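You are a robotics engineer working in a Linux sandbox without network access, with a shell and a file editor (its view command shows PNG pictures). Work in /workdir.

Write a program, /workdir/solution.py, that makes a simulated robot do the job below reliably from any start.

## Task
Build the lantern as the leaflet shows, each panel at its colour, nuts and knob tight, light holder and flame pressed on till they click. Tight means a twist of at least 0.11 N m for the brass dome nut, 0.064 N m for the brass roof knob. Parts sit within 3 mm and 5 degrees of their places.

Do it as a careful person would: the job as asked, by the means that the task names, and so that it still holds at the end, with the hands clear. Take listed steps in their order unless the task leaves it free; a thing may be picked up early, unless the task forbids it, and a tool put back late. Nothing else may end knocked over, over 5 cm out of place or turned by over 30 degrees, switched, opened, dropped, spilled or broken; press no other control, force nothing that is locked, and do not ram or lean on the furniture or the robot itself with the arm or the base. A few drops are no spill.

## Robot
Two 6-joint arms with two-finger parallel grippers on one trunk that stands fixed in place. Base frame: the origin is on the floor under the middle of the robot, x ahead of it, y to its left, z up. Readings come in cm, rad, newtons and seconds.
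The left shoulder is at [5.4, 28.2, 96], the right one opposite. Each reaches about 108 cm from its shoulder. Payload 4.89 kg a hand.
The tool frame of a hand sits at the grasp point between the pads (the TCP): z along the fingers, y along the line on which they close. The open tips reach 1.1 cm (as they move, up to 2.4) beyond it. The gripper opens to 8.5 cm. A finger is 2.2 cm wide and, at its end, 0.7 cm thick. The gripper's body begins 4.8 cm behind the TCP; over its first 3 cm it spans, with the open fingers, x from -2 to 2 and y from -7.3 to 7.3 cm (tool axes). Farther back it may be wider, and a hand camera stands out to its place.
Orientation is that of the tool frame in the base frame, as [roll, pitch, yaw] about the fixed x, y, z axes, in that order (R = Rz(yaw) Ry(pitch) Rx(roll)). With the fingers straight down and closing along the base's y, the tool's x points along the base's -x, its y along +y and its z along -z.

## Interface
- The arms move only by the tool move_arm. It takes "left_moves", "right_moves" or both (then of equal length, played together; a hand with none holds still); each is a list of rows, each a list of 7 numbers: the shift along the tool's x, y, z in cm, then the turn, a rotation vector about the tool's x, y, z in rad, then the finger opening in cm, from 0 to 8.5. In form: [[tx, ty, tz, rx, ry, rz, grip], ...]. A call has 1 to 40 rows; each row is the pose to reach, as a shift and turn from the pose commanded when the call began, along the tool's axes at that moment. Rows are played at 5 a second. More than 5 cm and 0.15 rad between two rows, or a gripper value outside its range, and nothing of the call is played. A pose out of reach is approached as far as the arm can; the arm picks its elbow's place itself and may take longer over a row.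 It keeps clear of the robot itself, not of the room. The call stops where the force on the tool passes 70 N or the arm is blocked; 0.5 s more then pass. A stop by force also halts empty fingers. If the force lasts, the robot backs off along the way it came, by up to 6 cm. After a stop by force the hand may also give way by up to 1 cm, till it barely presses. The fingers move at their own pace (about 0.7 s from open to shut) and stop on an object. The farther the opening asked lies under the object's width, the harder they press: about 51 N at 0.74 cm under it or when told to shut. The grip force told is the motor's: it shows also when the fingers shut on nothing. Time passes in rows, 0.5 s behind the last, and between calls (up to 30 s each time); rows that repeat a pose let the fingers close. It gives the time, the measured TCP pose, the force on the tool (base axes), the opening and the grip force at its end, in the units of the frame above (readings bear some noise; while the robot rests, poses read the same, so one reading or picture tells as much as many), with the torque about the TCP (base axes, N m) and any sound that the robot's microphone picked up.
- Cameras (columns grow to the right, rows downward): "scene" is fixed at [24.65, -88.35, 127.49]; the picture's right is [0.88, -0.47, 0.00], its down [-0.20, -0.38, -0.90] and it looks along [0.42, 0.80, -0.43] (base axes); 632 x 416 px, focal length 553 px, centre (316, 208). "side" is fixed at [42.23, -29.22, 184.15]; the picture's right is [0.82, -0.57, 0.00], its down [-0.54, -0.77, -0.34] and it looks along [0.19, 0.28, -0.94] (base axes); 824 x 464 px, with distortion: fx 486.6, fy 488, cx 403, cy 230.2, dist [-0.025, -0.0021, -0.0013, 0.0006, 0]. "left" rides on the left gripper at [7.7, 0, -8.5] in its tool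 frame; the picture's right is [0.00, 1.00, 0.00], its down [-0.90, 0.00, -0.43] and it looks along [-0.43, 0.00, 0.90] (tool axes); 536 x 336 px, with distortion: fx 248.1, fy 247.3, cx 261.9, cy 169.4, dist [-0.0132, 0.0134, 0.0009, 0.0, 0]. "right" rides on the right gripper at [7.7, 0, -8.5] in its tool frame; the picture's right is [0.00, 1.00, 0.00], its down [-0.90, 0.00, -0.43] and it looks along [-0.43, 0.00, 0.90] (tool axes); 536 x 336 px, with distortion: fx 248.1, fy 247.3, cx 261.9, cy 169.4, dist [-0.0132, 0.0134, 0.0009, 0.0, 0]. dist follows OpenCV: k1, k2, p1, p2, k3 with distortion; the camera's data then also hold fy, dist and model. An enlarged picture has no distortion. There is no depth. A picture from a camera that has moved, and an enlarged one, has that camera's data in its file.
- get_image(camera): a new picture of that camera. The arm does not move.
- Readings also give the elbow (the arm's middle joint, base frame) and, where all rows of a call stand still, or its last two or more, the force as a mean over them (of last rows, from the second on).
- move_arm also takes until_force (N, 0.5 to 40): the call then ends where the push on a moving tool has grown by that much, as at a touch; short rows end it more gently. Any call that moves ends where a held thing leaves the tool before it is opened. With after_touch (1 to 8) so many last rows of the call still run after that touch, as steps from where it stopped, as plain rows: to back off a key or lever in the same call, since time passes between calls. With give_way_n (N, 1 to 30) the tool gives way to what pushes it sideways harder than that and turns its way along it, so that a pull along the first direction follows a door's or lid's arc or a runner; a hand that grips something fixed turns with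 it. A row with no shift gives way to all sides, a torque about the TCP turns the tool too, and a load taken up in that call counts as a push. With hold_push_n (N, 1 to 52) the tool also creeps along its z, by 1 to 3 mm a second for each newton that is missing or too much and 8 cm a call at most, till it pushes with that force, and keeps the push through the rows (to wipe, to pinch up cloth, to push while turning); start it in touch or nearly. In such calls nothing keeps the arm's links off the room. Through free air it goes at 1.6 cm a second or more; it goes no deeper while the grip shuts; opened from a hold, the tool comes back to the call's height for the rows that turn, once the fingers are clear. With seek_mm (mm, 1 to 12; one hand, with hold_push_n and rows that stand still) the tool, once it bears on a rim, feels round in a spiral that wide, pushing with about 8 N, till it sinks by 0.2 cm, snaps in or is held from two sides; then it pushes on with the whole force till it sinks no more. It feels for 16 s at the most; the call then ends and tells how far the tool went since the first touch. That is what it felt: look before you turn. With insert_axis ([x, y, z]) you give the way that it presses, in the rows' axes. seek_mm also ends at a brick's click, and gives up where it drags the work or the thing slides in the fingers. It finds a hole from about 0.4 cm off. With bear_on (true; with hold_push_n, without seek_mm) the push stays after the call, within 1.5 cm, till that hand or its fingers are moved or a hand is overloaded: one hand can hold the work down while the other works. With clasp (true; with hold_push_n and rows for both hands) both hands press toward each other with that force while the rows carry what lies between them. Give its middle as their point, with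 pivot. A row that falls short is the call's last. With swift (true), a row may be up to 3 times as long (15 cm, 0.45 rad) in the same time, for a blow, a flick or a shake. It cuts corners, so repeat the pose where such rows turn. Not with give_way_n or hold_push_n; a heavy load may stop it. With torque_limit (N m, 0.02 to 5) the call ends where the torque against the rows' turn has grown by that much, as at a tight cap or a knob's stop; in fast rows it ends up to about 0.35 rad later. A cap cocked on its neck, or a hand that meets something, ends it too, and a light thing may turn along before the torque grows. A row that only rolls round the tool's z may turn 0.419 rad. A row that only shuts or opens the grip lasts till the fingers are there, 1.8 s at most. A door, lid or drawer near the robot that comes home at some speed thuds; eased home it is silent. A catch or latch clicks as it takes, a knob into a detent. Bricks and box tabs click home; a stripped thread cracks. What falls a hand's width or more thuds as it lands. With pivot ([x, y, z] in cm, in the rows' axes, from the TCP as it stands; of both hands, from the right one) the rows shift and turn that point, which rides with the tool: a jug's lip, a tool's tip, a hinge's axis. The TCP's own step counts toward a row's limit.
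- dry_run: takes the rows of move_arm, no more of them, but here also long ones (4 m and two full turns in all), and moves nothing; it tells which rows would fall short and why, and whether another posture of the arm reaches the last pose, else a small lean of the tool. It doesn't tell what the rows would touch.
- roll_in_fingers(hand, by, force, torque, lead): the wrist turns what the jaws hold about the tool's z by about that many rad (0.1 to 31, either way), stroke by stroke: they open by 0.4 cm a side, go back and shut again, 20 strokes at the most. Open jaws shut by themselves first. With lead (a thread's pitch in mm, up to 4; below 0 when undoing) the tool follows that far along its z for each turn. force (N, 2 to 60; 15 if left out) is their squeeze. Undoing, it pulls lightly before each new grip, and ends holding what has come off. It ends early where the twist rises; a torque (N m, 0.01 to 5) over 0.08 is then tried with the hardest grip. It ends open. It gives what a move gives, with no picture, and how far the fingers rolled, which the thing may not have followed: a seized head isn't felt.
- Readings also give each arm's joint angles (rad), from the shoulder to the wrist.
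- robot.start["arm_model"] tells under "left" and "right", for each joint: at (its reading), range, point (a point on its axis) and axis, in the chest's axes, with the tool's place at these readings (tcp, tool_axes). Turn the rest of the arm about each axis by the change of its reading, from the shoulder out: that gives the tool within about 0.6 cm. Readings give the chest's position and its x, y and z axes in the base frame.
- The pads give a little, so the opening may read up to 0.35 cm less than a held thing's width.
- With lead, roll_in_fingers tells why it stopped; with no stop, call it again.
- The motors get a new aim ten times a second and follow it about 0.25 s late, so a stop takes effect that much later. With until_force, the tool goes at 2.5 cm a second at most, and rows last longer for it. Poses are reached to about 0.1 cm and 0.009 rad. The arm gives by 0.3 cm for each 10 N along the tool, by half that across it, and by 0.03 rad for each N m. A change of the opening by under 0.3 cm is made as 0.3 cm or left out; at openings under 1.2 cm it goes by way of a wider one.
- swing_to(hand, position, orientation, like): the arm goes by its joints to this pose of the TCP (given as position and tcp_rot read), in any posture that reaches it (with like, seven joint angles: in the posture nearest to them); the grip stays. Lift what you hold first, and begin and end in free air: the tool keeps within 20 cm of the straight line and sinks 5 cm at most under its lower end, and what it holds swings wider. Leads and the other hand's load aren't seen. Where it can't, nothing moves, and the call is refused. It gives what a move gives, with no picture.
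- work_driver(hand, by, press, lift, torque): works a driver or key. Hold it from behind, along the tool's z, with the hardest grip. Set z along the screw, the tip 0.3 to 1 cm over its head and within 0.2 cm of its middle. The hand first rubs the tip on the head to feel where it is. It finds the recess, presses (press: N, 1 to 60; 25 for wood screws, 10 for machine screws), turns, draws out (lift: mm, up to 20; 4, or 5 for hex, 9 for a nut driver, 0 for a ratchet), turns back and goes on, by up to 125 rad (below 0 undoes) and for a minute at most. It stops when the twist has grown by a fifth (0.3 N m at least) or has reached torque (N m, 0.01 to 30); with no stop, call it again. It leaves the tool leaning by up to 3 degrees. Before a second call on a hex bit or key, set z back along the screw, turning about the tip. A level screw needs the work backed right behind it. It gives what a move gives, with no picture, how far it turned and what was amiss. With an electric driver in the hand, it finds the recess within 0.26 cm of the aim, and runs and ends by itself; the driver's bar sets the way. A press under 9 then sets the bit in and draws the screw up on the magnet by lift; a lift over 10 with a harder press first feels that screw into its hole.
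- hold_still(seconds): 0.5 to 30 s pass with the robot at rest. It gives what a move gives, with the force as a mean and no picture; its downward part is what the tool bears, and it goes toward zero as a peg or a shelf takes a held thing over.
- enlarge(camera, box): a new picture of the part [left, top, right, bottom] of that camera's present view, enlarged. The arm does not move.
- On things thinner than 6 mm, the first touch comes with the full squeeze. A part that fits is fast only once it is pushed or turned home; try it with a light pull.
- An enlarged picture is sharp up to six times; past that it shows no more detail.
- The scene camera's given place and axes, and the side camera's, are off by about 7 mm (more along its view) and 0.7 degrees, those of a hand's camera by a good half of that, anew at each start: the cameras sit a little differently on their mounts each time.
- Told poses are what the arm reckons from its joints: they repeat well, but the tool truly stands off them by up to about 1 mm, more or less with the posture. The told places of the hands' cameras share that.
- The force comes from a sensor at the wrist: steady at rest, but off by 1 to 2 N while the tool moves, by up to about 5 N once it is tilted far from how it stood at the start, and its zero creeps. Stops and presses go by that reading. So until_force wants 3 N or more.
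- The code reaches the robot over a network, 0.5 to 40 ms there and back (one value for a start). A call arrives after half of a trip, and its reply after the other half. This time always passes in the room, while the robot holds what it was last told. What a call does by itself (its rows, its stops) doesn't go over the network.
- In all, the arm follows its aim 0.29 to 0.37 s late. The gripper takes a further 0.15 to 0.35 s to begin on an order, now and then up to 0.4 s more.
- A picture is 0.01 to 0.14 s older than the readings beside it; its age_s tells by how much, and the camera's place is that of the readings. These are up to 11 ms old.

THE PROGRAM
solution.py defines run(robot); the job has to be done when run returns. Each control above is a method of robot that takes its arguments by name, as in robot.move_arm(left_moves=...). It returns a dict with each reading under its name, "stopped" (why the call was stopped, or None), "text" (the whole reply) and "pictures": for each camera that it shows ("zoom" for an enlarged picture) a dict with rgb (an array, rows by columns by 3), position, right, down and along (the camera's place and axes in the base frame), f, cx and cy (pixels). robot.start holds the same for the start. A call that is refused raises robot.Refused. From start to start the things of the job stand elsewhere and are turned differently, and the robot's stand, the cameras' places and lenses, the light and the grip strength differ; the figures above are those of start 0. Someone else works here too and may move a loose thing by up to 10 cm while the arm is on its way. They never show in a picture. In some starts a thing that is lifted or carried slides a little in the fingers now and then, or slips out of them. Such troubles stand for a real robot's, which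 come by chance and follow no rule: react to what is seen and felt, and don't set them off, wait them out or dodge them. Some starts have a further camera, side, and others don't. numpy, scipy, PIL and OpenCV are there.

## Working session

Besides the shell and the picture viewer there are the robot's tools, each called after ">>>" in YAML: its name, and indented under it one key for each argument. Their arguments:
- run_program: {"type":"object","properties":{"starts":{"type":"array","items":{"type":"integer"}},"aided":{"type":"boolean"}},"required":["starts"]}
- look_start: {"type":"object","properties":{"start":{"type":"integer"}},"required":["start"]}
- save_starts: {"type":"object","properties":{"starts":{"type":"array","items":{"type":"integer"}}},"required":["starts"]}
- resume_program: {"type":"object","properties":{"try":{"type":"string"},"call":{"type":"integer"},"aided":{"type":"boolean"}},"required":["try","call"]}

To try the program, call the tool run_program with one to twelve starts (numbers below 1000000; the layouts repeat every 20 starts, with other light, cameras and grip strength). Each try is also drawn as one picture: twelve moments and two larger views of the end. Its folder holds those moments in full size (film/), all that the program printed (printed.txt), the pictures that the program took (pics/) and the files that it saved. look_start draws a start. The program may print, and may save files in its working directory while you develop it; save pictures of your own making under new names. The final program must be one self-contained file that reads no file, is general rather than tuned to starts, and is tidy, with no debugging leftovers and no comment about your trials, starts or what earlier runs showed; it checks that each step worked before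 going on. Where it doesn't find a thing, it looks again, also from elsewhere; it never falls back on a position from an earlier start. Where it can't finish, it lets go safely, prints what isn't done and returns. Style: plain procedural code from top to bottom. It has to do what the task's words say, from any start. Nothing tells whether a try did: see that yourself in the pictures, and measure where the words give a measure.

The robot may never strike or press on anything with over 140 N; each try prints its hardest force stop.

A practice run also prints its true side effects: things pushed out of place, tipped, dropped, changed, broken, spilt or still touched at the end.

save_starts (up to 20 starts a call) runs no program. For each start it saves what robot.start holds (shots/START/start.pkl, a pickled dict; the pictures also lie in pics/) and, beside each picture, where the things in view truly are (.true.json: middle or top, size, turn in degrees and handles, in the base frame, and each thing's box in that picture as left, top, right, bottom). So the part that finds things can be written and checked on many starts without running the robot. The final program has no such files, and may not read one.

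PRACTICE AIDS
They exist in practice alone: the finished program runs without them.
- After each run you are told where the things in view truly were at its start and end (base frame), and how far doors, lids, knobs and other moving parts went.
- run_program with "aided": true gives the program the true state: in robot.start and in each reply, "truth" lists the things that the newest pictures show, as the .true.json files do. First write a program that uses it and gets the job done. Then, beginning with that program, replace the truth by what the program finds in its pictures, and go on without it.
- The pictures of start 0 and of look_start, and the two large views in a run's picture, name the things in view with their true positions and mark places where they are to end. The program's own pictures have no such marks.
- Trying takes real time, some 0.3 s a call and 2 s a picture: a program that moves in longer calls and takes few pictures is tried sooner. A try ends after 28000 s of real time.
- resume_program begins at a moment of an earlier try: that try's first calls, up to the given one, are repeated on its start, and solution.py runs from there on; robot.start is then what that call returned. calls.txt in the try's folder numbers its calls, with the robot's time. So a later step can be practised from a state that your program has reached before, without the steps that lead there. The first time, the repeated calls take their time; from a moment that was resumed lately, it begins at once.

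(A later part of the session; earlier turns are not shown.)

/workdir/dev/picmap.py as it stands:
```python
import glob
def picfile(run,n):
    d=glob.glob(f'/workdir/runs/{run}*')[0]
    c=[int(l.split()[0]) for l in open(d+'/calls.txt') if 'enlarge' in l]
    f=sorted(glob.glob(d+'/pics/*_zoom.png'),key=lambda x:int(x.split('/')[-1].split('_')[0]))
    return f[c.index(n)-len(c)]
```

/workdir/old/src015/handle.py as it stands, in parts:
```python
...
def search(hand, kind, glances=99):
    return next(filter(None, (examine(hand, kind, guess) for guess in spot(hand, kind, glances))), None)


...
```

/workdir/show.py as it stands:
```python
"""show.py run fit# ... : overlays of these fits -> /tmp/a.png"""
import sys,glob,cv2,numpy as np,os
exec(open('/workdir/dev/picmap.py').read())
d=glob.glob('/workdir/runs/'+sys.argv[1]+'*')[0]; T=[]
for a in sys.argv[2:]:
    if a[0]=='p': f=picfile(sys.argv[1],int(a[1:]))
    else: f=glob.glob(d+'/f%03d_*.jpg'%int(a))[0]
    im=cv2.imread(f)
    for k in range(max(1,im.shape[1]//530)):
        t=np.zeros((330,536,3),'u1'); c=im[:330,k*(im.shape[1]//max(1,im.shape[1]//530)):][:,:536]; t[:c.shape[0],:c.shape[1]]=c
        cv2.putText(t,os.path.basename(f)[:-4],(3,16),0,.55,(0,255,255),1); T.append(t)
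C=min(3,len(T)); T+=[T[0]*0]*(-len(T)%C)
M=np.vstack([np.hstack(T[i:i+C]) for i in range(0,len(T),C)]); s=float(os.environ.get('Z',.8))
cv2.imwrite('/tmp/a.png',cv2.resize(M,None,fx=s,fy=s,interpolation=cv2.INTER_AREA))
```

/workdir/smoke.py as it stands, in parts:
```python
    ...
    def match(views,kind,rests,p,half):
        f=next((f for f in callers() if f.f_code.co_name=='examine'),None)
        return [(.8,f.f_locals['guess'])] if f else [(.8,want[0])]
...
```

```bash
cd /workdir && python3 - <<'E'
import glob,re,collections,numpy as np
D=collections.defaultdict(list)
for d in sorted(glob.glob('runs/018_*')):
    first=False
    for l in open(d+'/log.txt'):
        if re.search(r' grip (left|right)| meeting',l): first=True
        m=re.search(r'hold #\d+ (\w) (\w+) fits (\d+) sh ([\d.]+) d \[(.*?)\] rot \[(.*?)\]',l)
        if m:
            dd=np.array(m[5].split(),float); r=np.array(m[6].split(),float)
            k=m[2] if m[2] not in('pink','blue','green','yellow') else 'panel'+m[1]
            if first or np.abs(dd).max()>0.12: D[k].append('%s%s:%s/%s(%s)%s'%('*' if first else '',d.split('start')[1],l.split()[0],m[4][1:],','.join('%.0f'%(100*x) for x in dd),'r%.2f'%r[1] if abs(r[1])>0.015 else ''))
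            first=False
for k,v in D.items(): print(k,len(v),' '.join(v[:60]),'\n')
E
```

```text
holder 15 *1:53/.74(-1,-4,-1) 1:58/.72(-21,-1,13)r0.02 *10:79/.57(1,-1,-0) 10:84/.80(-20,-3,15)r0.02 *12:58/.70(-14,5,13) *14:53/.80(-13,1,6)r0.02 *17:53/.64(-4,1,-1) 17:58/.64(-11,-3,13)r0.02 *18:53/.73(-2,-2,-0) *4:56/.73(-3,-1,0) 4:61/.80(-12,-4,16) *7:53/.74(1,-0,-1) *8:56/.79(1,2,-0) 8:62/.80(-25,1,21)r0.02 *9:54/.83(1,2,3) 

light 10 *1:117/.96(-9,-5,10) *10:130/.92(-2,-2,1) *12:136/.76(-5,6,9) *14:109/.93(-9,-3,9) *17:107/.89(-1,-3,2) *18:99/.93(-1,-2,2) *4:131/.82(-4,-5,12) *7:98/.95(-1,1,1) *8:118/.85(-3,3,0) *9:116/.92(-2,2,0) 

flame 33 *1:157/.58(-14,-5,20)r0.02 *1:191/.80(2,-4,1) 1:196/.90(-10,-2,15) *1:360/.77(-20,-5,45) *1:387/.77(-8,-4,15) *10:171/.60(3,-1,1) 10:180/.88(-10,-1,13) *10:206/.80(-6,-2,-2) 10:211/.88(-12,-1,18) *12:179/.58(0,4,0) *12:208/.55(0,7,0) *14:148/.68(-15,-2,14)r0.02 14:154/.60(-46,-1,65) *14:200/.69(-1,-1,0) *17:174/.40(0,-2,0) 17:180/.69(-41,-1,71) *17:203/.67(-12,-4,22) *18:157/.50(-14,-3,-18) *18:193/.66(-1,-1,-0) 18:198/.70(-15,-2,22) *4:176/.57(1,-5,0) *4:209/.58(-5,-4,11) *4:370/.63(0,-6,0) *4:404/.65(-8,-4,-8)r0.11 *4:442/.60(-2,-5,9) *7:144/.57(-21,-1,18)r0.03 *7:178/.88(-4,0,-1) *8:159/.80(3,8,1) *8:191/.56(-25,1,20)r0.02 *8:224/.85(-16,3,14) 8:232/.76(-13,0,18) *9:160/.67(-1,2,-0) *9:193/.82(-3,2,-1) 

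post 56 *1:437/.70(2,-2,1) *1:466/.87(-3,-3,10) *1:512/.68(-1,-2,-1) 1:518/.86(-9,-2,37) *1:558/.76(4,-2,1) *1:587/.70(-2,-1,-1) *1:633/.68(-3,-2,94) *10:252/.78(2,-2,7) *10:281/.82(-8,-2,-4) *10:328/.82(-1,-2,-1) *10:390/.64(-1,0,0) *10:434/.67(-3,-1,-2) *12:264/.60(2,4,1) *12:319/.57(1,2,7) *12:367/.66(2,3,1) *12:412/.63(-1,0,-0) *14:474/.76(0,-1,0) 14:479/.83(-7,0,14) *14:520/.77(-3,0,-1) 14:526/.84(-7,-1,13) *14:563/.86(-1,-1,-0) *14:606/.76(-1,-2,-0) *17:256/.73(-1,-3,-1) 17:261/.81(-7,-1,13) *17:301/.62(-2,-2,-1) *17:349/.64(1,-2,0) *17:394/.70(-3,-3,-1) *18:248/.59(0,-2,0) *18:294/.69(0,-2,0) *18:359/.69(-0,-0,0) *18:406/.64(0,-0,-0) *4:724/.49(3,-2,1) 4:729/.83(-7,-1,15) *4:768/.68(-2,-3,-1) *4:815/.67(-0,-3,-0) *4:866/.64(2,-3,1) *7:227/.53(1,2,9) *7:255/.83(-6,0,-3) *7:300/.87(-9,1,-3) *7:345/.82(-1,1,0) *7:392/.81(-5,0,-2) *8:497/.88(-2,1,6) *8:527/.59(-4,1,-1) *8:569/.79(0,-0,-0) *8:598/.78(-4,3,-2) *8:627/.49(-1,1,-0) *8:674/.86(-3,1,-2) *8:704/.83(-0,2,-0) *8:751/.90(-15,3,12) *9:243/.44(-1,3,-1) *9:271/.84(1,1,1) *9:318/.32(-2,0,-1) *9:348/.57(2,0,1) *9:398/.35(0,0,-0) *9:427/.80(2,1,1) *9:479/.87(1,1,0) 

panell 150 *1:678/.81(121,-2,71) *1:683/.70(-0,-0,0) *1:749/.84(-0,-1,0) *1:754/.97(0,-1,-0) *1:866/.61(11,-1,-61)r0.17 *1:872/.64(-2,-1,-0) *1:891/.72(-0,0,-0) 1:899/.98(7,-3,-29) *1:906/.98(-0,-1,-0) *1:1708/.95(-0,-1,0) *1:1713/.97(-0,-1,0) *1:1730/.00(0,-0,0) *1:1775/.58(-38,-0,51)r0.02 *1:1781/.46(-14,0,-2) *1:1811/.49(2,0,0) 1:1819/.99(0,-4,-24) *1:1826/.97(0,-1,-0) 1:1838/.68(5,-1,-23) *1:1845/.71(0,-2,-1) *1:2596/.92(-0,-1,0) *1:3029/.94(-0,-1,0) *1:3034/.97(-0,-1,0) *1:3474/.97(-0,-1,0) *1:4286/.00(-0,-0,0) *10:481/.97(-0,-1,0) *10:486/.94(0,-1,0) *10:548/.88(-0,-1,0) *10:553/.97(0,-0,-0) *10:648/.88(-0,-1,0) *10:653/.95(-0,-0,0) *10:791/.93(-0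,-0,0) *10:805/.46(1,-1,0) *10:1000/.95(-0,-0,0) 10:1008/.35(245,-15,130) *10:1014/.51(-0,-1,-0) *10:1250/.95(-0,-1,0) *10:1255/.98(-0,-1,0) *10:1269/.92(-0,-1,0) *10:1712/.97(-0,-0,0) *10:2156/.97(-0,-0,0) *10:2611/.97(-0,-0,0) *12:527/.97(-0,1,0) *12:532/.82(0,0,-0) *12:604/.80(-0,1,0) *12:609/.78(-0,0,0) *12:691/.91(-0,1,0) *12:696/.87(-0,-0,0) *12:710/.46(0,-1,0) *14:714/.83(0,1,-0) *14:719/.85(0,0,-0) *14:790/.84(-0,0,-0) *14:795/.84(-0,-1,0) *14:1678/.78(0,-0,-0) *14:1683/.81(0,-0,-0) *17:495/.77(0,-2,0) *17:500/.74(0,-1,-0) *17:517/.89(-0,-0,-0) *17:531/.55(-0,0,-0) *17:548/.82(0,-1,-0) *17:562/.59(0,-0,0) 

panelr 41 *1:2140/.92(0,1,0) 1:2148/.00(10,2,27) *1:2154/.73(1,0,0) *1:2579/.86(0,0,-0) *1:3457/.95(0,0,0) 1:3615/.98(7,-1,17) *1:3866/.56(-0,-1,-0) *1:4268/.99(-0,1,0) *10:774/.98(0,1,-0) *10:983/.98(0,1,0) *10:1096/.71(-0,-1,-0) *10:1695/.96(0,1,0) *10:2139/.94(0,1,0) *10:2594/.94(-0,1,-0) *12:464/.51(0,1,0) *14:660/.64(-0,-0,-0) *14:879/.68(0,-0,0) *14:966/.66(-0,-0,-0) *14:1036/.64(-0,-0,-0) *14:1087/.62(4,-1,89) 14:1094/.93(2,0,143) *14:1161/.68(-0,-1,-0) *14:1317/.66(0,-0,-0) *14:1381/.72(-0,-0,-0) *14:1447/.62(-0,-0,-0) *14:1622/.66(0,-1,0) 14:1629/.90(1,0,57) *17:440/.00(-1,-0,-0) *18:451/.87(0,-1,-0) *18:501/.52(0,-0,0) *4:911/.85(-5,-1,-3) *4:965/.91(-0,-2,0) *8:1039/.56(0,1,0) *8:1152/.74(-0,1,0) *8:1219/.19(-0,0,0) *8:1311/.68(0,1,-0) *8:1374/.69(0,1,-0) *8:1476/.66(0,1,-0) *8:1550/.72(0,1,0) *8:1672/.68(0,1,0) *8:1759/.67(0,1,-0) 
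```

```bash
cd /workdir && python3 lg.py 018_start17 415 610 'examined|grip|meeting|!!|meas.*(pink|green)|hold|put_panel|CHECK|hand_over$' | cut -c1-200 | head -70
```

```text
 417 687.8 CHECKPOINT post3
 417 687.8 put_panel green
 432 711.2 meas #231 green n2 sh 0.83 [69.38 18.52 74.72] yaw -178.8 tilt 1.4 TRUE [69.3, 18.7] z74.6 y-88.0 t1 ag 0.45
 432 711.2 meas #232 green n2 sh 0.85 [69.37 18.51 74.73] yaw -178.9 tilt 1.5 TRUE [69.3, 18.7] z74.6 y-88.0 t1 ag 0.44
 432 711.2 meas #233 green n2 sh 0.18 [74.43 13.14 74.42] yaw 21.4 tilt 89.8 TRUE [69.3, 18.7] z74.6 y-88.0 t1 ag 0.28
 432 711.2 meas #234 green n2 sh 0.32 [70.13 24.97 78.56] yaw 2.4 tilt 93.3 TRUE [69.3, 18.7] z74.6 y-88.0 t1 ag 0.37
 432 711.2 examined green q 1.37 [69.33 18.66 74.72] yaw 1.2 tilt 0.0
 432 711.2 grip right [69.33 18.66 84.99] z [0. 0. -1.] x [0.02 -1. 0.] w 0.3 1.7
 435 717.9 meas #235 green n1 sh 0.99 [69.11 18.66 74.74] yaw 2.1 tilt 1.1 TRUE [69.3, 18.7] z74.6 y-88.0 t1
 435 717.9 meas #236 green n4 sh 0.96 [69.09 18.69 74.63] yaw 2.2 tilt 1.2 TRUE [69.3, 18.7] z74.6 y-88.0 t1
 440 726.0 hold #237 r green fits 1 sh 1.00 d [-0.01 -0. -0.] rot [0. -0. -0.]
 445 733.9 hold #239 r green fits 1 sh 1.00 d [0. 0. -0.] rot [-0. -0. 0.]
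 448 735.9 hold #240 r green fits 1 sh 1.00 d [0. -0. -0.] rot [0. -0. -0.]
 469 775.0 move r {'hold_push_n': 10} [79.39 -26.43 89.96] F [-1.7 0.1 10.1] w 0.0 | stops so far: 1, the hardest at 70 N
 472 777.9 CHECKPOINT green
 472 777.9 put_panel pink
 487 799.2 meas #243 pink n2 sh 0.71 [75.92 18.86 74.69] yaw -178.0 tilt 2.2 TRUE [76.2, 19.0] z74.6 y-88.0 t1 ag 0.65
 487 799.2 meas #244 pink n2 sh 0.71 [75.91 18.87 74.7] yaw -178.0 tilt 2.2 TRUE [76.2, 19.0] z74.6 y-88.0 t1 ag 0.64
 487 799.2 meas #245 pink n2 sh 0.22 [81.81 13.74 74.9] yaw -60.3 tilt 94.4 TRUE [76.2, 19.0] z74.6 y-88.0 t1 ag 0.29
 487 799.2 meas #246 pink n2 sh 0.43 [77.04 25.35 78.95] yaw 6.8 tilt 96.7 TRUE [76.2, 19.0] z74.6 y-88.0 t1 ag 0.42
 487 799.2 examined pink q 1.46 [76.15 18.85 74.69] yaw 2.0 tilt 0.0
 487 799.2 grip left [76. 22.9 81.37] z [0.03 -0.87 -0.5] x [-0.02 0.5 -0.87] w 0.3 1.7
 491 808.4 meas #247 pink n1 sh 0.30 [76.18 18.83 74.7] yaw 1.9 tilt 0.3 TRUE [76.2, 19.0] z74.6 y-88.0 t1
 491 808.4 meas #248 pink n4 sh 0.38 [76.16 18.89 74.67] yaw 1.3 tilt 0.5 TRUE [76.2, 19.0] z74.6 y-88.0 t1
 495 817.6 hold #254 l pink fits 6 sh 0.77 d [0. -0.02 0.] rot [0. -0. -0.01]
 495 817.6 meeting [75.32 -7.01 96.02] takes [0. 0. -1.] gives [0.44 -0.75 -0.5] tips [0. 0. 7.91] views 2
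 500 826.9 hold #260 l pink fits 6 sh 0.74 d [0. -0.01 -0.] rot [0. 0. -0.]
 508 841.3 meas #261 pink n3 sh 0.95 [75.51 -6.87 85.61] yaw 30.4 tilt 0.2 TRUE [75.6, -6.8] z85.6 y-59.0 t0
 508 841.3 meas #262 pink n3 sh 0.96 [75.51 -6.87 85.61] yaw 30.4 tilt 0.2 TRUE [75.6, -6.8] z85.6 y-59.0 t0
 508 841.3 meas #263 pink n3 sh 0.96 [75.51 -6.87 85.61] yaw 30.3 tilt 0.2 TRUE [75.6, -6.8] z85.6 y-59.0 t0
 511 845.9 hold #269 l pink fits 6 sh 0.70 d [-0. -0.02 -0.] rot [-0. 0. -0.01]
 511 845.9 meeting [75.32 -7.01 96.02] takes [0. 0. -1.] gives [0.44 -0.75 -0.5] tips [0. 0. 7.91] views 1
 517 856.9 hold #270 l pink fits 1 sh 0.89 d [-0. -0. -0.] rot [0. -0. 0.]
 522 865.3 meas #271 pink n2 sh 0.82 [75.76 -6.97 85.7] yaw -150.1 tilt 1.8 TRUE [75.5, -6.9] z85.7 y-59.0 t0
 522 865.3 meas #272 pink n2 sh 0.76 [75.77 -6.97 85.68] yaw -150.2 tilt 1.8 TRUE [75.5, -6.9] z85.7 y-59.0 t0
 522 865.3 meas #273 pink n2 sh 0.74 [75.79 -6.98 85.66] yaw -150.3 tilt 1.8 TRUE [75.5, -6.9] z85.7 y-59.0 t0
 525 869.0 hold #288 l pink fits 15 sh 0.51 d [0. 0.01 -0.] rot [-0. -0. -0.01]
 525 869.0 meeting [75.32 -7.01 96.02] takes [0. 0. -1.] gives [0.43 -0.75 -0.51] tips [0. 0. 7.91] views 2
 531 879.4 hold #303 l pink fits 15 sh 0.55 d [-0. 0. -0.] rot [-0. -0. -0.]
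 539 893.8 meas #304 pink n3 sh 0.95 [75.1 -6.95 85.73] yaw 30.9 tilt 1.3 TRUE [75.3, -7.0] z85.6 y-59.0 t1
 539 893.8 meas #305 pink n3 sh 0.95 [75.1 -6.95 85.73] yaw 30.9 tilt 1.3 TRUE [75.3, -7.0] z85.6 y-59.0 t1
 539 893.8 meas #306 pink n3 sh 0.95 [75.1 -6.95 85.72] yaw 30.9 tilt 1.3 TRUE [75.3, -7.0] z85.6 y-59.0 t1
 542 897.7 hold #307 l pink fits 1 sh 0.88 d [-0.01 -0.02 -0.] rot [0. -0. -0.01]
 542 897.7 meeting [75.32 -7.01 96.02] takes [0. 0. -1.] gives [0.44 -0.75 -0.5] tips [0. 0. 7.91] views 1
 548 908.0 hold #313 l pink fits 6 sh 0.82 d [0. -0.01 -0.] rot [0. 0. -0.]
 553 916.4 meas #314 pink n2 sh 0.75 [75.71 -6.83 85.71] yaw -150.3 tilt 2.2 TRUE [75.4, -6.9] z85.7 y-60.0 t1
 553 916.4 meas #315 pink n2 sh 0.75 [75.72 -6.83 85.7] yaw -150.3 tilt 2.2 TRUE [75.4, -6.9] z85.7 y-60.0 t1
 553 916.4 meas #316 pink n2 sh 0.75 [75.73 -6.84 85.68] yaw -150.4 tilt 2.2 TRUE [75.4, -6.9] z85.7 y-60.0 t1
 556 920.9 hold #322 l pink fits 6 sh 0.53 d [0. 0. 0.] rot [-0. 0. -0.01]
 556 920.9 meeting [75.32 -7.01 96.02] takes [0. 0. -1.] gives [0.43 -0.75 -0.51] tips [0. 0. 7.91] views 2
 562 931.1 hold #328 l pink fits 6 sh 0.59 d [0. -0. 0.] rot [-0. -0. -0.]
 570 945.7 meas #329 pink n3 sh 0.96 [75.06 -6.97 85.7] yaw 30.7 tilt 1.3 TRUE [75.2, -7.0] z85.6 y-59.0 t1
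 570 945.7 meas #330 pink n3 sh 0.66 [74.98 -7.03 85.43] yaw 30.6 tilt 2.4 TRUE [75.2, -7.0] z85.6 y-59.0 t1
 570 945.7 meas #331 pink n3 sh 0.96 [75.06 -6.97 85.7] yaw 30.7 tilt 1.3 TRUE [75.2, -7.0] z85.6 y-59.0 t1
 573 949.4 hold #332 l pink fits 1 sh 0.86 d [-0. -0.02 -0.] rot [-0. -0. -0.01]
 573 949.4 meeting [75.32 -7.01 96.02] takes [0. 0. -1.] gives [0.44 -0.75 -0.49] tips [0. 0. 7.91] views 1
 579 960.4 hold #338 l pink fits 6 sh 0.85 d [0. -0.01 -0.] rot [-0. 0. -0.]
 584 968.8 meas #339 pink n2 sh 0.73 [75.71 -6.87 85.71] yaw -150.2 tilt 2.1 TRUE [75.4, -6.9] z85.7 y-60.0 t1
 584 968.8 meas #340 pink n2 sh 0.73 [75.72 -6.87 85.69] yaw -150.2 tilt 2.1 TRUE [75.4, -6.9] z85.7 y-60.0 t1
 584 968.8 meas #341 pink n2 sh 0.72 [75.73 -6.88 85.67] yaw -150.3 tilt 2.1 TRUE [75.4, -6.9] z85.7 y-60.0 t1
 587 972.6 hold #356 l pink fits 15 sh 0.49 d [0. 0.01 -0.] rot [-0. -0. -0.]
 587 972.6 meeting [75.32 -7.01 96.02] takes [0. 0. -1.] gives [0.43 -0.75 -0.51] tips [0. 0. 7.91] views 2
 593 982.9 hold #362 l pink fits 6 sh 0.61 d [0. 0.01 0.] rot [-0. 0. -0.01]
 601 997.3 meas #363 pink n3 sh 0.97 [75.04 -7.02 85.72] yaw 30.7 tilt 1.5 TRUE [75.2, -7.0] z85.6 y-59.0 t1
 601 997.3 meas #364 pink n3 sh 0.97 [75.04 -7.02 85.72] yaw 30.7 tilt 1.5 TRUE [75.2, -7.0] z85.6 y-59.0 t1
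 601 997.3 meas #365 pink n3 sh 0.97 [75.05 -7.02 85.72] yaw 30.7 tilt 1.5 TRUE [75.2, -7.0] z85.6 y-59.0 t1
 603 1001.0 !! put_panel the pink does not come to sit right in the hand
 606 1005.2 put_panel pink
```

```bash
cd /workdir && Z=0.8 python3 show.py 018_start17 243 261 271
```

```text
(no output)
```

View /tmp/a.png

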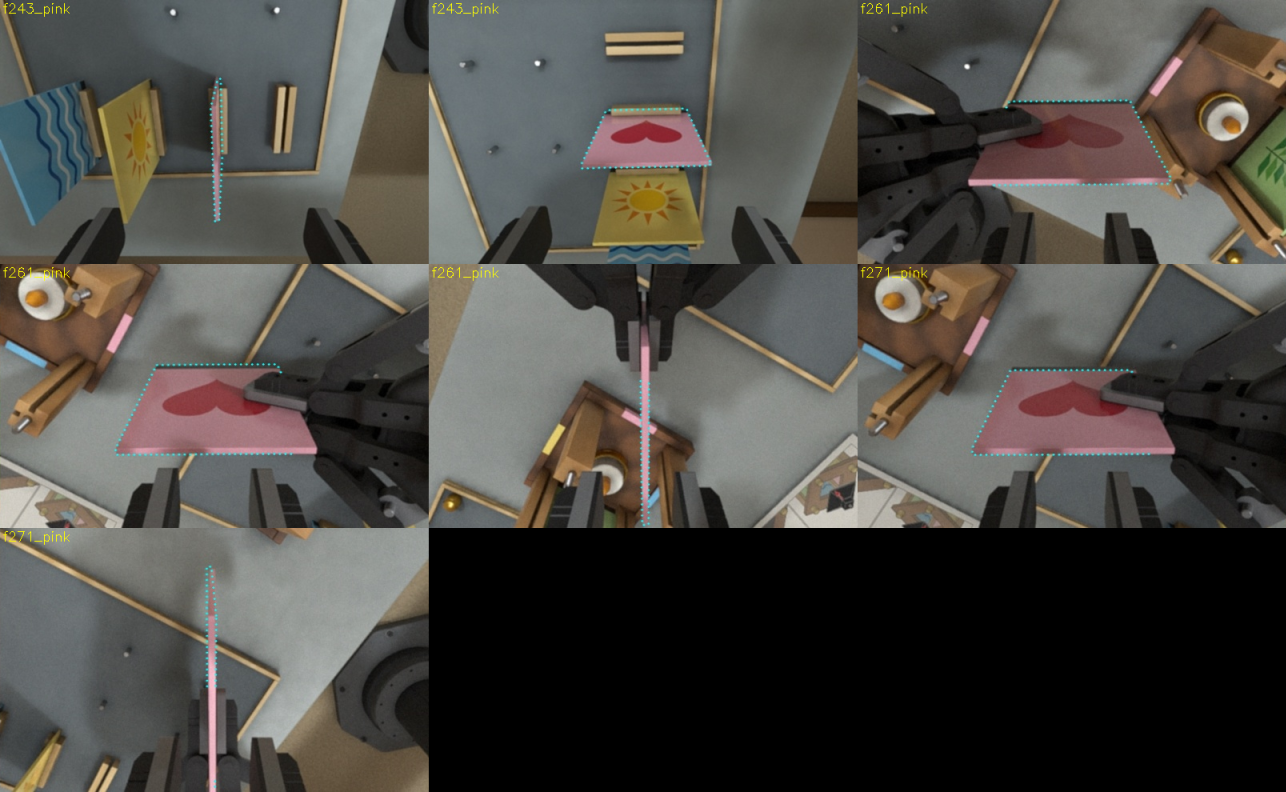

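```bash
cd /workdir && cat dev/picmap.py; grep -nE "^ *(50[0-9]) " runs/018_start17/calls.txt | cut -c1-100; python3 - <<'E'
import cv2,numpy as np
exec(open('/workdir/dev/picmap.py').read())
ims=[]
for n in (504,506,486):
    try: im=cv2.imread(picfile('018_start17',n))
    except Exception as e: print(n,e); continue
    ims.append(cv2.resize(im[90:220,140:400],None,fx=2.4,fy=2.4,interpolation=cv2.INTER_CUBIC))
cv2.imwrite('/tmp/a.png',np.vstack(ims))
E
```

```text
import glob
def picfile(run,n):
    d=glob.glob(f'/workdir/runs/{run}*')[0]
    c=[int(l.split()[0]) for l in open(d+'/calls.txt') if 'enlarge' in l]
    f=sorted(glob.glob(d+'/pics/*_zoom.png'),key=lambda x:int(x.split('/')[-1].split('_')[0]))
    return f[c.index(n)-len(c)]
500:500 826.9 s enlarge
501:501 829.0 s move_arm
502:502 832.2 s move_arm
503:503 832.2 s enlarge
504:504 837.0 s move_arm
505:505 838.1 s move_arm
506:506 838.1 s enlarge
507:507 841.3 s move_arm
508:508 841.4 s enlarge
509:509 842.7 s move_arm
504 504 is not in list
486 486 is not in list
```

```bash
cd /workdir && python3 - <<'E'
import cv2,numpy as np
exec(open('/workdir/dev/picmap.py').read())
ims=[]
for n in (503,506,487):
    im=cv2.imread(picfile('018_start17',n))
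    ims.append(cv2.resize(im[105:215,140:400],None,fx=2.6,fy=2.6,interpolation=cv2.INTER_CUBIC))
cv2.imwrite('/tmp/a.png',np.vstack(ims))
E
```

```text
(no output)
```

View /tmp/a.png

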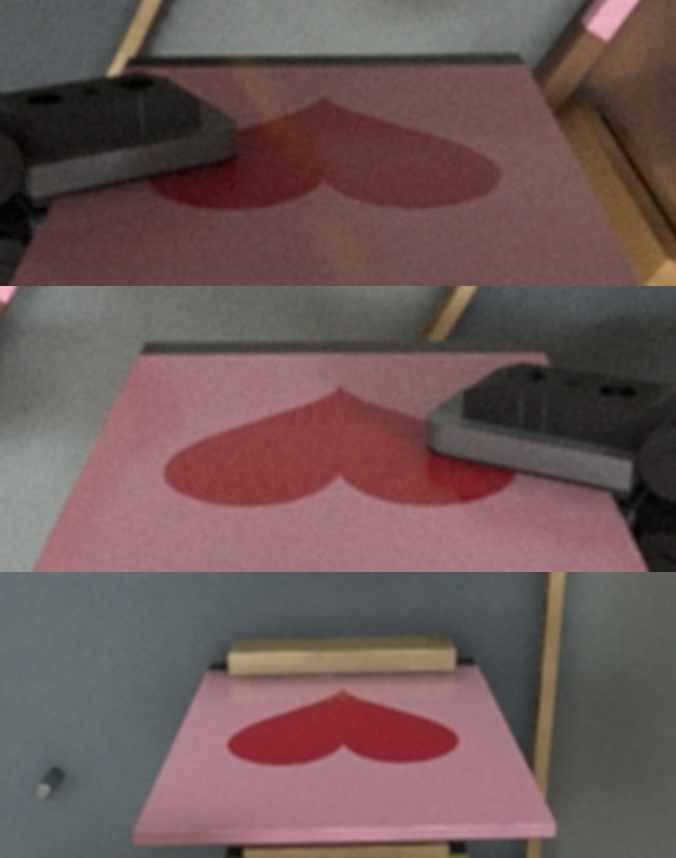

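```bash
cd /workdir && for s in 9 18 12; do python3 lg.py 018_start$s 400 900 'meas.*(yellow|blue|green) n3' | cut -c1-60 | awk '!s[$1]++'; done; python3 - <<'E'
import cv2,numpy as np,re
exec(open('/workdir/dev/picmap.py').read())
ims=[]
for s in (9,18):
  seen=set()
  for l in open(f'runs/018_start{s}/log.txt'):
    m=re.match(r' *(\d+).*meas #\d+ (yellow|blue|green) n3',l)
    if m and m[2] not in seen:
        seen.add(m[2])
        c=[int(l.split()[0]) for l in open(f'runs/018_start{s}/calls.txt') if 'enlarge' in l and int(l.split()[0])<=int(m[1])][-3:-1]
        ims.append(np.hstack([cv2.imread(picfile(f'018_start{s}',n))[70:250,90:450] for n in c]))
print(len(ims)); ims+=[ims[0]*0]*(len(ims)%2)
cv2.imwrite('/tmp/a.png',np.vstack([np.hstack(ims[i:i+2]) for i in range(0,len(ims),2)]))
E
```

```text
 562 982.8 meas #309 yellow n3 sh 0.76 [71.13 -5.83 85.88] y
1
```

View /tmp/a.png

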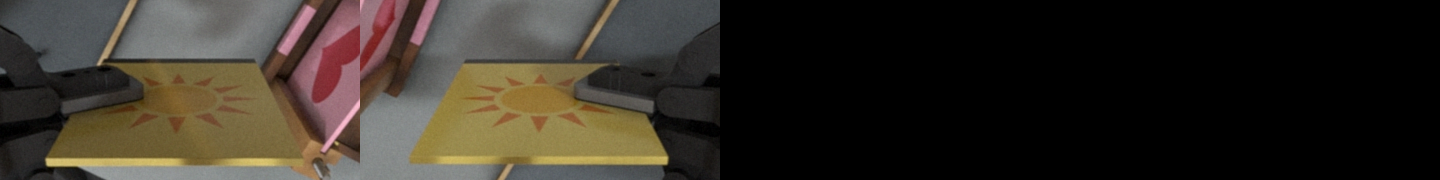

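```bash
cd /workdir && python3 lg.py 018_start7 478 560 'examined|grip|meeting|!!|meas.*(pink)|hold|put_panel|CHECK|move' | cut -c1-200 | head -50; grep -E "^ *(50[89]|51[0-9]|52[0-9]|530) " runs/018_start7/res.txt | cut -c1-150
```

```text
 482 846.8 move r {u3.0} [80.2 -20.48 97.21] F [1.4 0. 0.6] w 0.28 | 
 483 851.9 move r {u8.0} [80.18 -20.52 87.47] F [1.1 -0.7 0.5] w 0.28 | 
 485 856.4 move r {u5.0} [80.17 -20.52 86.05] F [1. -0.3 1.4] w 0.28 | s15 TOUCH
 489 868.2 move r {u5.0} [80.19 -20.51 90.05] F [0.8 -0.5 1.7] w 0.0 | s23 TOUCH
 490 870.9 move r {'hold_push_n': 10} [80.22 -20.53 90.02] F [-0.7 -0.4 10.3] w 0.0 | 
 493 874.1 CHECKPOINT green
 493 874.1 put_panel pink
 508 896.1 meas #267 pink n2 sh 0.81 [76.66 24.74 74.65] yaw 178.8 tilt 1.9 TRUE [77.0, 24.6] z74.6 y-92.0 t0 ag 0.42
 508 896.1 meas #268 pink n2 sh 0.81 [76.66 24.75 74.65] yaw 178.8 tilt 1.9 TRUE [77.0, 24.6] z74.6 y-92.0 t0 ag 0.42
 508 896.1 meas #269 pink n2 sh 0.19 [78.7 18.97 74.14] yaw 35.0 tilt 86.6 TRUE [77.0, 24.6] z74.6 y-92.0 t0 ag 0.27
 508 896.1 meas #270 pink n2 sh 0.29 [78.45 31.35 79.21] yaw 1.6 tilt 98.0 TRUE [77.0, 24.6] z74.6 y-92.0 t0 ag 0.37
 508 896.1 examined pink q 1.33 [76.84 24.66 74.64] yaw 178.8 tilt 0.0
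 508 896.1 grip left [76.93 28.71 81.32] z [-0.02 -0.87 -0.5] x [0.01 0.5 -0.87] w 0.3 1.7
 512 905.4 meas #271 pink n1 sh 0.54 [76.79 24.66 74.64] yaw 178.6 tilt 0.1 TRUE [77.0, 24.6] z74.6 y-92.0 t0
 512 905.4 meas #272 pink n4 sh 0.48 [76.88 24.61 74.72] yaw 179.8 tilt 0.2 TRUE [77.0, 24.6] z74.6 y-92.0 t0
 515 913.1 move l {u3.0} [76.89 28.65 81.34] F [0.3 -0.6 2.3] w 1.68 | 
 517 917.0 move l {u25.0} [76.87 28.64 84.32] F [-0.1 -1.2 1.1] w 0.28 | 
 518 917.0 hold #278 l pink fits 6 sh 0.80 d [2.43 0.06 1.25] rot [-0. -0. 0.01]
 518 917.0 meeting [76.21 -2.54 97.12] takes [0. 0. -1.] gives [0.43 -0.75 -0.49] tips [0. 1.8 9.01] views 1
 523 928.2 hold #293 l pink fits 15 sh 0.63 d [1.32 -0. 0.42] rot [0. 0.16 -0.]
 528 937.0 meas #294 pink n2 sh 0.32 [74.7 0.46 84.31] yaw -151.1 tilt 9.7 TRUE [75.4, -1.1] z88.4 y-60.0 t1
 528 937.0 meas #295 pink n2 sh 0.30 [74.93 0.18 82.96] yaw -153.6 tilt 8.7 TRUE [75.4, -1.1] z88.4 y-60.0 t1
 528 937.0 meas #296 pink n2 sh 0.28 [74.84 0.35 82.01] yaw -153.6 tilt 9.1 TRUE [75.4, -1.1] z88.4 y-60.0 t1
 530 940.9 !! hand_over the pink panel is not in the left hand as it should be
 530 940.9 !! put_panel the pink panel is not in the left hand as it should be
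 533 945.3 put_panel pink
 543 958.3 hold #313 l pink fits 15 sh 0.22 d [0. 0. 0.] rot [0. 0. 0.]
 543 958.3 meeting [76.21 -2.54 97.12] takes [0. 0. -1.] gives [0.47 -0.81 -0.34] tips [0. 1.8 9.01] views 1
 548 972.1 hold #328 l pink fits 15 sh 0.67 d [1.39 -0.01 0.13] rot [0. 0.18 -0.01]
 553 981.5 meas #329 pink n2 sh 0.42 [74.38 1.44 83.56] yaw -152.1 tilt 10.8 TRUE [75.2, -0.7] z89.5 y-60.0 t26
 553 981.5 meas #330 pink n2 sh 0.37 [74.1 1.07 83.07] yaw -151.5 tilt 10.9 TRUE [75.2, -0.7] z89.5 y-60.0 t26
 553 981.5 meas #331 pink n2 sh 0.36 [74.16 1.03 82.02] yaw -149.8 tilt 10.7 TRUE [75.2, -0.7] z89.5 y-60.0 t26
 555 985.7 move r {u4.0} [76.32 -2.63 97.42] F [1.9 -0.8 1.6] w 2.52 | s11 TOUCH
 557 989.7 !! hand_over something is in the way of the fingers at the pink panel
 557 989.7 !! put_panel something is in the way of the fingers at the pink panel
 560 994.3 put_panel pink
 509 l n2  move [0.  0.  1.9] err mm [ 0.5  -1.11  0.  ] rot mrad [-4.  2. -9.] F [ 0.8 -0.1 -0.7] w 8.48 0N 
 510 l n20 move [0.11 4.4  0.  ] err mm [ 0.81 -0.91 -0.8 ] rot mrad [-6.  2. -4.] F [-0.3 -1.5  2.1] w 1.68 0N 
 511 l n3  move [ 0.    0.   -5.73] err mm [ 0.51 -1.31 -0.29] rot mrad [-6.  3. -4.] F [-0.1 -0.7  1.9] w 1.68 0N 
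 513 l n2  move [-0.03  0.09  0.  ] err mm [ 1.1  -0.73 -0.09] rot mrad [-6.  2. -2.] F [-0.1 -1.   1.7] w 1.68 0N 
 514 l n2  move [-0.06 -0.06  0.  ] err mm [ 0.7  -0.86 -0.29] rot mrad [-6.  3. -4.] F [-0.1 -1.1  1.4] w 1.68 0N 
 515 l n24 move [ 0.    0.   -8.13] err mm [ 0.5  -0.96 -0.57] rot mrad [-6.  2. -4.] F [ 0.3 -0.6  2.3] w 1.68 0N {'until_force': 3.0}
 516 l n3  move [0. 0. 0.] err mm [ 0.5  -0.86 -0.67] rot mrad [-6.  2. -2.] F [ 0.2 -0.6  1.8] w 0.28 43N 
 517 l n7  move [0. 0. 3.] err mm [ 0.3  -1.06 -0.77] rot mrad [-6.  2. -4.] F [-0.1 -1.2  1.1] w 0.28 43N {'until_force': 25.0}
 519 l n9  move [ 0.    0.   17.98] err mm [ 0.9  -1.36 -0.18] rot mrad [ -2.   2. -11.] F [ 0.6 -1.1  0.7] w 0.28 44N 
 520 l n12 move [ -3.6  -26.2    0.02] err mm [-1.98  0.5   0.42] rot mrad [-0.  4. -7.] F [-0.1 -1.4  1.9] w 0.28 44N 
 521 l n4  move [ 0.2  -0.05 -7.33] err mm [0.02 0.4  0.38] rot mrad [-0.  4. -7.] F [-0.5 -1.7  1.7] w 0.28 44N 
 522 r n16 move [24.21 23.46 -3.88] err mm [-0.32  0.64 -0.88] rot mrad [-4. -7.  1.] F [ 1.  -0.6  0.7] w 2.36 0N 
 524 r n7  move [ 0. 22.  0.] err mm [-0.62  0.24 -1.28] rot mrad [-3.  0.  0.] F [ 0.7 -0.8  0.6] w 2.36 0N 
 525 r n13 move [0. 0. 0.] err mm [-0.72  0.24 -1.18] rot mrad [-2.  0. -0.] F [ 0.9 -0.4  0.1] w 2.36 0N 
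 527 r n13 move [0. 0. 0.] err mm [-0.72  0.34 -1.38] rot mrad [-1. -1.  0.] F [ 1.2 -0.4  0.2] w 2.36 0N 
 529 r n3  move [0. 0. 0.] err mm [ 0.  -0.1  0. ] rot mrad [-1. -1. -2.] F [ 1.  -0.1  0.2] w 2.36 0N 
 530 r n9  move [  0.07 -22.03   0.14] err mm [ 0.08 -0.06  0.92] rot mrad [ 0. -1. -2.] F [1.2 0.  0.1] w 2.36 0N 
```

```bash
cd /workdir && Z=0.8 python3 show.py 018_start7 p518 278 p523 293 294
```

```text
(no output)
```

View /tmp/a.png

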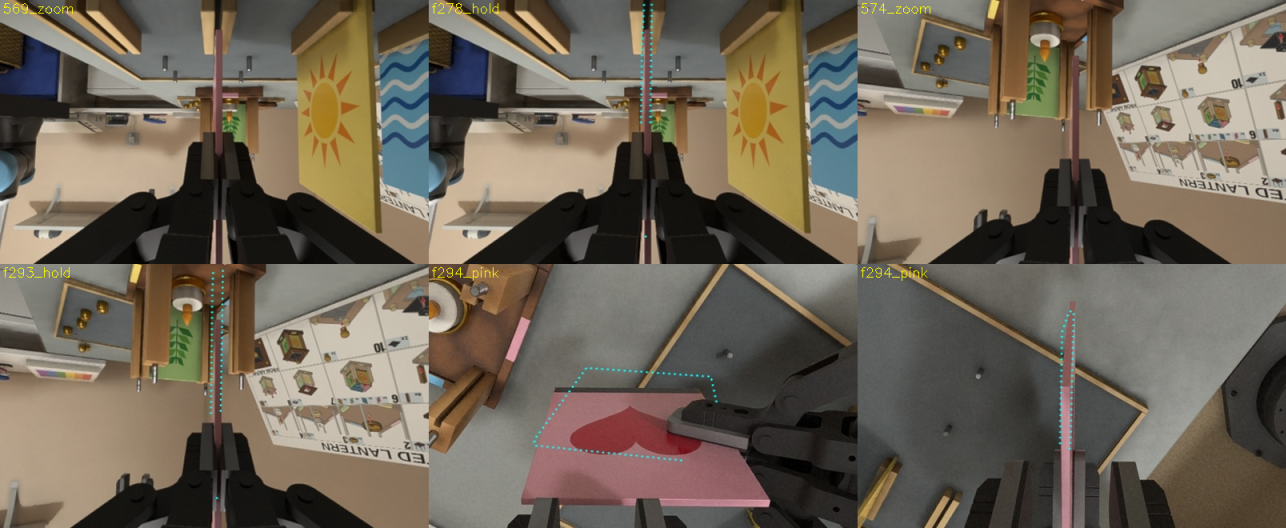

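```bash
cd /workdir && for s in 1 4 7 8 9 10 12 14 17 18; do echo "$s: takes $(grep -cE '^ *[0-9]+ +[0-9.]+ take ' runs/018_start$s/log.txt) handovers $(grep -cE ' hand_over (left|right)$' runs/018_start$s/log.txt) thud $(grep -c thud runs/018_start$s/log.txt) slipped: $(grep -E '!! put.*slipped' runs/018_start$s/log.txt | awk '{printf "%s@%s ",$6,$1}') big slides: $(grep -E 'hold #' runs/018_start$s/log.txt | sed 's/.*hold #[0-9]* //;s/fits.*d \[//;s/\].*//' | awk '($5>0.3)&&($3<0.12&&$3>-0.12){printf "%s%s:%s ",$1,$2,$5}')"; done; python3 lg.py 018_start1 745 925 'examined|grip|meeting|!!|meas.*(pink).* n[234]|hold|put_panel|CHECK|move|detect' | cut -c1-190 | head -90
```

```text
1: takes 36 handovers 21 thud 2 slipped: pink@770 pink@923 yellow@1740  big slides: rpost:0.37 rpost:0.94 
4: takes 15 handovers 3 thud 0 slipped:  big slides: 
7: takes 13 handovers 15 thud 0 slipped:  big slides: 
8: takes 37 handovers 5 thud 1 slipped: post@600  big slides: 
9: takes 15 handovers 5 thud 1 slipped:  big slides: 
10: takes 15 handovers 17 thud 2 slipped:  big slides: 
12: takes 13 handovers 4 thud 1 slipped:  big slides: 
14: takes 33 handovers 3 thud 0 slipped: yellow@1037  big slides: ryellow:0.89 ryellow:1.43 ryellow:0.57 
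17: takes 13 handovers 46 thud 0 slipped:  big slides: 
18: takes 12 handovers 2 thud 1 slipped:  big slides: 
 745 1302.8 meas #360 pink n4 sh 0.89 [81.09 21.39 74.66] yaw -0.1 tilt 0.0 TRUE [81.0, 21.5] z74.6 y-90.0 t0
 746 1308.3 move l {u3.0} [81.1 25.5 81.38] F [3.6 4.3 -3.5] w 1.68 | 
 748 1312.3 move l {u25.0} [81.05 25.49 84.33] F [4.1 4.9 -4.4] w 0.28 | 
 749 1312.3 hold #366 l pink fits 6 sh 0.84 d [-0. -0.01 0.] rot [-0. -0. -0.]
 749 1312.3 meeting [81.71 -2.67 96.02] takes [0. 0. -1.] gives [0.43 -0.75 -0.5] tips [0. 0. 7.91] views 2
 754 1322.2 hold #367 l pink fits 1 sh 0.97 d [0. -0.01 -0.] rot [-0. 0. 0.]
 762 1337.2 meas #368 pink n3 sh 0.93 [81.58 -2.58 85.61] yaw 29.9 tilt 0.4 TRUE [81.6, -2.5] z85.6 y-60.0 t0
 762 1337.2 meas #369 pink n3 sh 0.93 [81.58 -2.58 85.61] yaw 29.9 tilt 0.4 TRUE [81.6, -2.5] z85.6 y-60.0 t0
 762 1337.2 meas #370 pink n3 sh 0.93 [81.58 -2.58 85.61] yaw 29.8 tilt 0.4 TRUE [81.6, -2.5] z85.6 y-60.0 t0
 764 1343.0 move r {u4.0} [81.68 -2.63 95.84] F [0.8 -0.3 1.4] w 2.44 | 
 769 1351.9 hold #376 r pink fits 6 sh 0.74 d [0.01 -0.01 0.] rot [0. 0. -0.01]
 770 1353.2 move r {} [81.73 -2.57 102.95] F [0.5 -0.2 1.1] w 0.0 | heard: thud s4 (right hand): the held thing left the tool; the commanded pose is now the measured one
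 770 1353.2 !! hover the pink slipped out of the fingers
 770 1353.2 !! put_panel the pink slipped out of the fingers
 780 1368.2 put_panel pink
 789 1379.5 detect pink z74.3 0.88(81,-5)t90 0.64(80,-8)t72 0.38(76,-6)t90
 789 1379.5 detect pink z75.8 0.37(80,-11)t90
 789 1379.5 detect pink z78.2 0.31(80,-11)t90
 793 1400.7 meas #380 pink n2 sh 0.22 [78.07 -5.76 74.2] yaw 163.4 tilt 2.8 TRUE [80.6, -5.0] z75.0 y-15.0 t83 ag 0.42
 793 1400.7 meas #381 pink n2 sh 0.21 [77.93 -5.73 74.16] yaw 163.4 tilt 3.6 TRUE [80.6, -5.0] z75.0 y-15.0 t83 ag 0.43
 793 1400.7 meas #382 pink n2 sh 0.65 [79.07 -10.75 76.71] yaw -97.7 tilt 103.8 TRUE [80.6, -5.0] z75.0 y-15.0 t83 ag 0.85
 793 1400.7 meas #383 pink n2 sh 0.68 [82.26 0.33 73.95] yaw -97.7 tilt 75.5 TRUE [80.6, -5.0] z75.0 y-15.0 t83 ag 0.85
 793 1400.7 examined pink q 1.53 [82.26 0.33 73.95] yaw -97.7 tilt 75.5
 793 1400.7 grip left [79.6 -4.9 75.95] z [0.29 -0.08 -0.95] x [0.27 0.96 -0.] w 8.6 8.5
 797 1412.8 meas #385 pink n4 sh 0.49 [82.22 0.61 73.98] yaw -97.3 tilt 75.5 TRUE [80.6, -5.0] z75.0 y-15.0 t83
 801 1420.4 move l {u3.0} [79.56 -4.59 76.46] F [1.2 0.1 0.] w 8.53 | s19 TOUCH
 801 1420.4 !! take something is in the way of the fingers at the pink
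 801 1420.4 !! put_panel something is in the way of the fingers at the pink
 811 1439.5 put_panel pink
 820 1450.9 detect pink z74.3 0.91(81,-5)t72 0.37(80,-11)t72 0.32(82,1)t90
 820 1450.9 detect pink z75.8 0.37(80,-11)t90
 820 1450.9 detect pink z78.2 0.33(79,-11)t90
 820 1450.9 detect pink z88.8 0.25(77,-11)t90
 824 1472.9 meas #389 pink n2 sh 0.23 [78.05 -5.62 74.21] yaw 163.3 tilt 2.8 TRUE [80.6, -5.0] z75.0 y-15.0 t83 ag 0.42
 824 1472.9 meas #390 pink n2 sh 0.22 [78. -5.57 74.2] yaw 163.2 tilt 3.1 TRUE [80.6, -5.0] z75.0 y-15.0 t83 ag 0.43
 824 1472.9 meas #391 pink n2 sh 0.65 [79.06 -10.73 76.76] yaw -97.1 tilt 103.8 TRUE [80.6, -5.0] z75.0 y-15.0 t83 ag 0.84
 824 1472.9 meas #392 pink n2 sh 0.69 [82.26 0.33 74.] yaw -98.5 tilt 75.4 TRUE [80.6, -5.0] z75.0 y-15.0 t83 ag 0.84
 824 1472.9 examined pink q 1.53 [82.26 0.33 74.] yaw -98.5 tilt 75.4
 824 1472.9 grip left [79.61 -4.9 76.01] z [0.29 -0.08 -0.95] x [0.27 0.96 -0.] w 8.6 8.5
 828 1485.5 meas #394 pink n4 sh 0.51 [82.25 0.64 74.] yaw -98.4 tilt 75.4 TRUE [80.6, -5.0] z75.0 y-15.0 t83
 830 1491.2 move l {u3.0} [79.57 -4.6 76.48] F [0.9 0.3 0.4] w 8.53 | s20 TOUCH
 830 1491.2 !! take something is in the way of the fingers at the pink
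 830 1491.2 !! put_panel something is in the way of the fingers at the pink
 840 1510.3 put_panel pink
 849 1521.8 detect pink z74.3 0.90(81,-5)t72 0.36(80,-11)t72 0.33(82,1)t90
 849 1521.8 detect pink z75.8 0.36(80,-11)t90
 849 1521.8 detect pink z78.2 0.33(79,-11)t90
 849 1521.8 detect pink z88.8 0.26(77,-11)t90
 853 1546.0 meas #398 pink n2 sh 0.23 [78.1 -5.7 74.19] yaw 163.4 tilt 2.7 TRUE [80.6, -5.0] z75.0 y-15.0 t83 ag 0.42
 853 1546.0 meas #399 pink n2 sh 0.24 [77.97 -5.62 74.2] yaw 163.2 tilt 3.3 TRUE [80.6, -5.0] z75.0 y-15.0 t83 ag 0.43
 853 1546.0 meas #400 pink n2 sh 0.65 [79.07 -10.73 76.74] yaw -97.5 tilt 103.8 TRUE [80.6, -5.0] z75.0 y-15.0 t83 ag 0.84
 853 1546.0 meas #401 pink n2 sh 0.68 [82.26 0.34 73.97] yaw -97.9 tilt 75.5 TRUE [80.6, -5.0] z75.0 y-15.0 t83 ag 0.84
 853 1546.0 examined pink q 1.52 [82.26 0.34 73.97] yaw -97.9 tilt 75.5
 853 1546.0 grip left [79.6 -4.89 75.98] z [0.29 -0.08 -0.95] x [0.27 0.96 -0.] w 8.6 8.5
 857 1558.0 meas #403 pink n4 sh 0.51 [82.25 0.62 73.98] yaw -97.7 tilt 75.5 TRUE [80.6, -5.0] z75.0 y-15.0 t83
 860 1564.7 move l {u3.0} [79.44 -4.57 76.5] F [1.2 0.1 -0.1] w 8.53 | s20 TOUCH
 863 1575.2 move l {'hold_push_n': np.float64(4.9)} [81.97 -5.34 75.45] F [-0.6 -0.8 4.3] w 8.6 | 
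 865 1579.6 move l {u25.0} [81.97 -5.31 78.2] F [1.4 0. -1.8] w 8.6 | 
 866 1579.6 hold #418 l pink fits 15 sh 0.61 d [0.11 -0.01 -0.61] rot [0. 0.17 -0.02]
 866 1579.6 meeting [81.71 -3.93 95.83] takes [0. 0.3 -0.96] gives [-0.03 -0.93 -0.38] tips [0. 0. 7.91] views 1
 872 1593.6 hold #424 l pink fits 6 sh 0.64 d [-0.02 -0.01 -0.] rot [-0. 0. 0.02]
 879 1611.6 meas #425 pink n2 sh 0.86 [81.9 -1.16 85.99] yaw -92.7 tilt 16.7 TRUE [81.6, -3.0] z85.8 y-3.0 t15
 879 1611.6 meas #426 pink n2 sh 0.86 [81.91 -1.15 85.98] yaw -92.8 tilt 16.7 TRUE [81.6, -3.0] z85.8 y-3.0 t15
 879 1611.6 meas #427 pink n2 sh 0.61 [81.56 -0.45 84.42] yaw -91.0 tilt 23.0 TRUE [81.6, -3.0] z85.8 y-3.0 t15
 884 1624.8 hold #433 l pink fits 6 sh 0.71 d [-0.07 -0. 0.12] rot [0. -0.02 -0.01]
 884 1624.8 meeting [81.71 -3.93 95.83] takes [0. 0.3 -0.96] gives [0.02 -0.91 -0.41] tips [0. 0. 7.91] views 1
 891 1638.7 hold #439 l pink fits 6 sh 0.72 d [-0. 0. -0.] rot [-0. -0. -0.]
 896 1647.5 meas #440 pink n2 sh 0.99 [81.46 -0.92 86.] yaw 90.0 tilt 17.4 TRUE [81.5, -2.7] z85.9 y0.0 t17
 896 1647.5 meas #441 pink n2 sh 0.99 [81.46 -0.92 85.99] yaw 90.0 tilt 17.4 TRUE [81.5, -2.7] z85.9 y0.0 t17
 896 1647.5 meas #442 pink n2 sh 0.49 [81.58 -1.11 83.3] yaw 89.8 tilt 15.7 TRUE [81.5, -2.7] z85.9 y0.0 t17
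 899 1651.5 hold #448 l pink fits 6 sh 0.98 d [0.07 -0.03 -0.29] rot [0. -0.01 0.]
 899 1651.5 meeting [81.71 -3.93 95.83] takes [0. 0.3 -0.96] gives [0.01 -0.91 -0.41] tips [0. 0. 7.91] views 1
 906 1665.4 hold #449 l pink fits 1 sh 0.98 d [-0. -0.01 -0.] rot [-0. -0. 0.]
 913 1683.3 meas #450 pink n2 sh 0.98 [81.66 -1.18 85.93] yaw -90.0 tilt 17.6 TRUE [81.7, -3.0] z85.8 y0.0 t18
 913 1683.3 meas #451 pink n2 sh 0.98 [81.67 -1.18 85.92] yaw -90.0 tilt 17.6 TRUE [81.7, -3.0] z85.8 y0.0 t18
 913 1683.3 meas #452 pink n2 sh 0.98 [81.67 -1.18 85.91] yaw -90.0 tilt 17.6 TRUE [81.7, -3.0] z85.8 y0.0 t18
 915 1689.0 move r {u4.0} [81.69 -4.35 95.59] F [1.6 -0.7 1.3] w 2.44 | 
 918 1693.5 move l {} [81.17 2.4 93.35] F [4.6 6.4 -15.9] w 8.64 | stops so far: 1, the hardest at 75 N s4 (right hand): the force on the tool passed its limit at 75 N (the readings are from
 918 1693.5 !! hand_over the left hand was stopped on its way: s4 (right hand): the force on the tool passed its limit at 75 N (the readings are from after the stop); the commanded pose is n
 918 1693.5 !! put_panel the left hand was stopped on its way: s4 (right hand): the force on the tool passed its limit at 75 N (the readings are from after the stop); the commanded pose is n
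 919 1695.0 move r {} [80.99 -1.64 101.62] F [6. 11.8 -36.4] w 0.28 | stops so far: 1, the hardest at 75 N
 919 1695.0 !! back_off the right hand did not get where it was sent
 920 1696.1 move r {} [81.01 -1.7 102.21] F [5.2 10.7 -36.6] w 0.28 | stops so far: 1, the hardest at 75 N
 921 1697.4 move l {} [81.06 1.61 95.5] F [2.1 -4.1 26.2] w 8.64 | stops so far: 1, the hardest at 75 N
 922 1698.5 move l {} [81.09 1.67 95.85] F [1.8 -2.4 18.2] w 8.64 | stops so far: 1, the hardest at 75 N
 922 1698.5 put_panel pink
 923 1700.4 move l {} [72.12 13.45 98.58] F [2.4 2.4 -3.7] w 8.72 | stops so far: 1, the hardest at 75 N s7 (right hand): the held thing left the tool; the commanded pose is now the measured
 923 1700.4 !! put_panel the pink slipped out of the fingers
 924 1702.3 move r {} [81.1 -2.11 104.36] F [1.8 -0.7 1.1] w 1.2 | stops so far: 1, the hardest at 75 N
 925 1703.4 move r {} [81.1 -2.11 104.36] F [1.6 -0.5 0.8] w 1.2 | stops so far: 1, the hardest at 75 N
```

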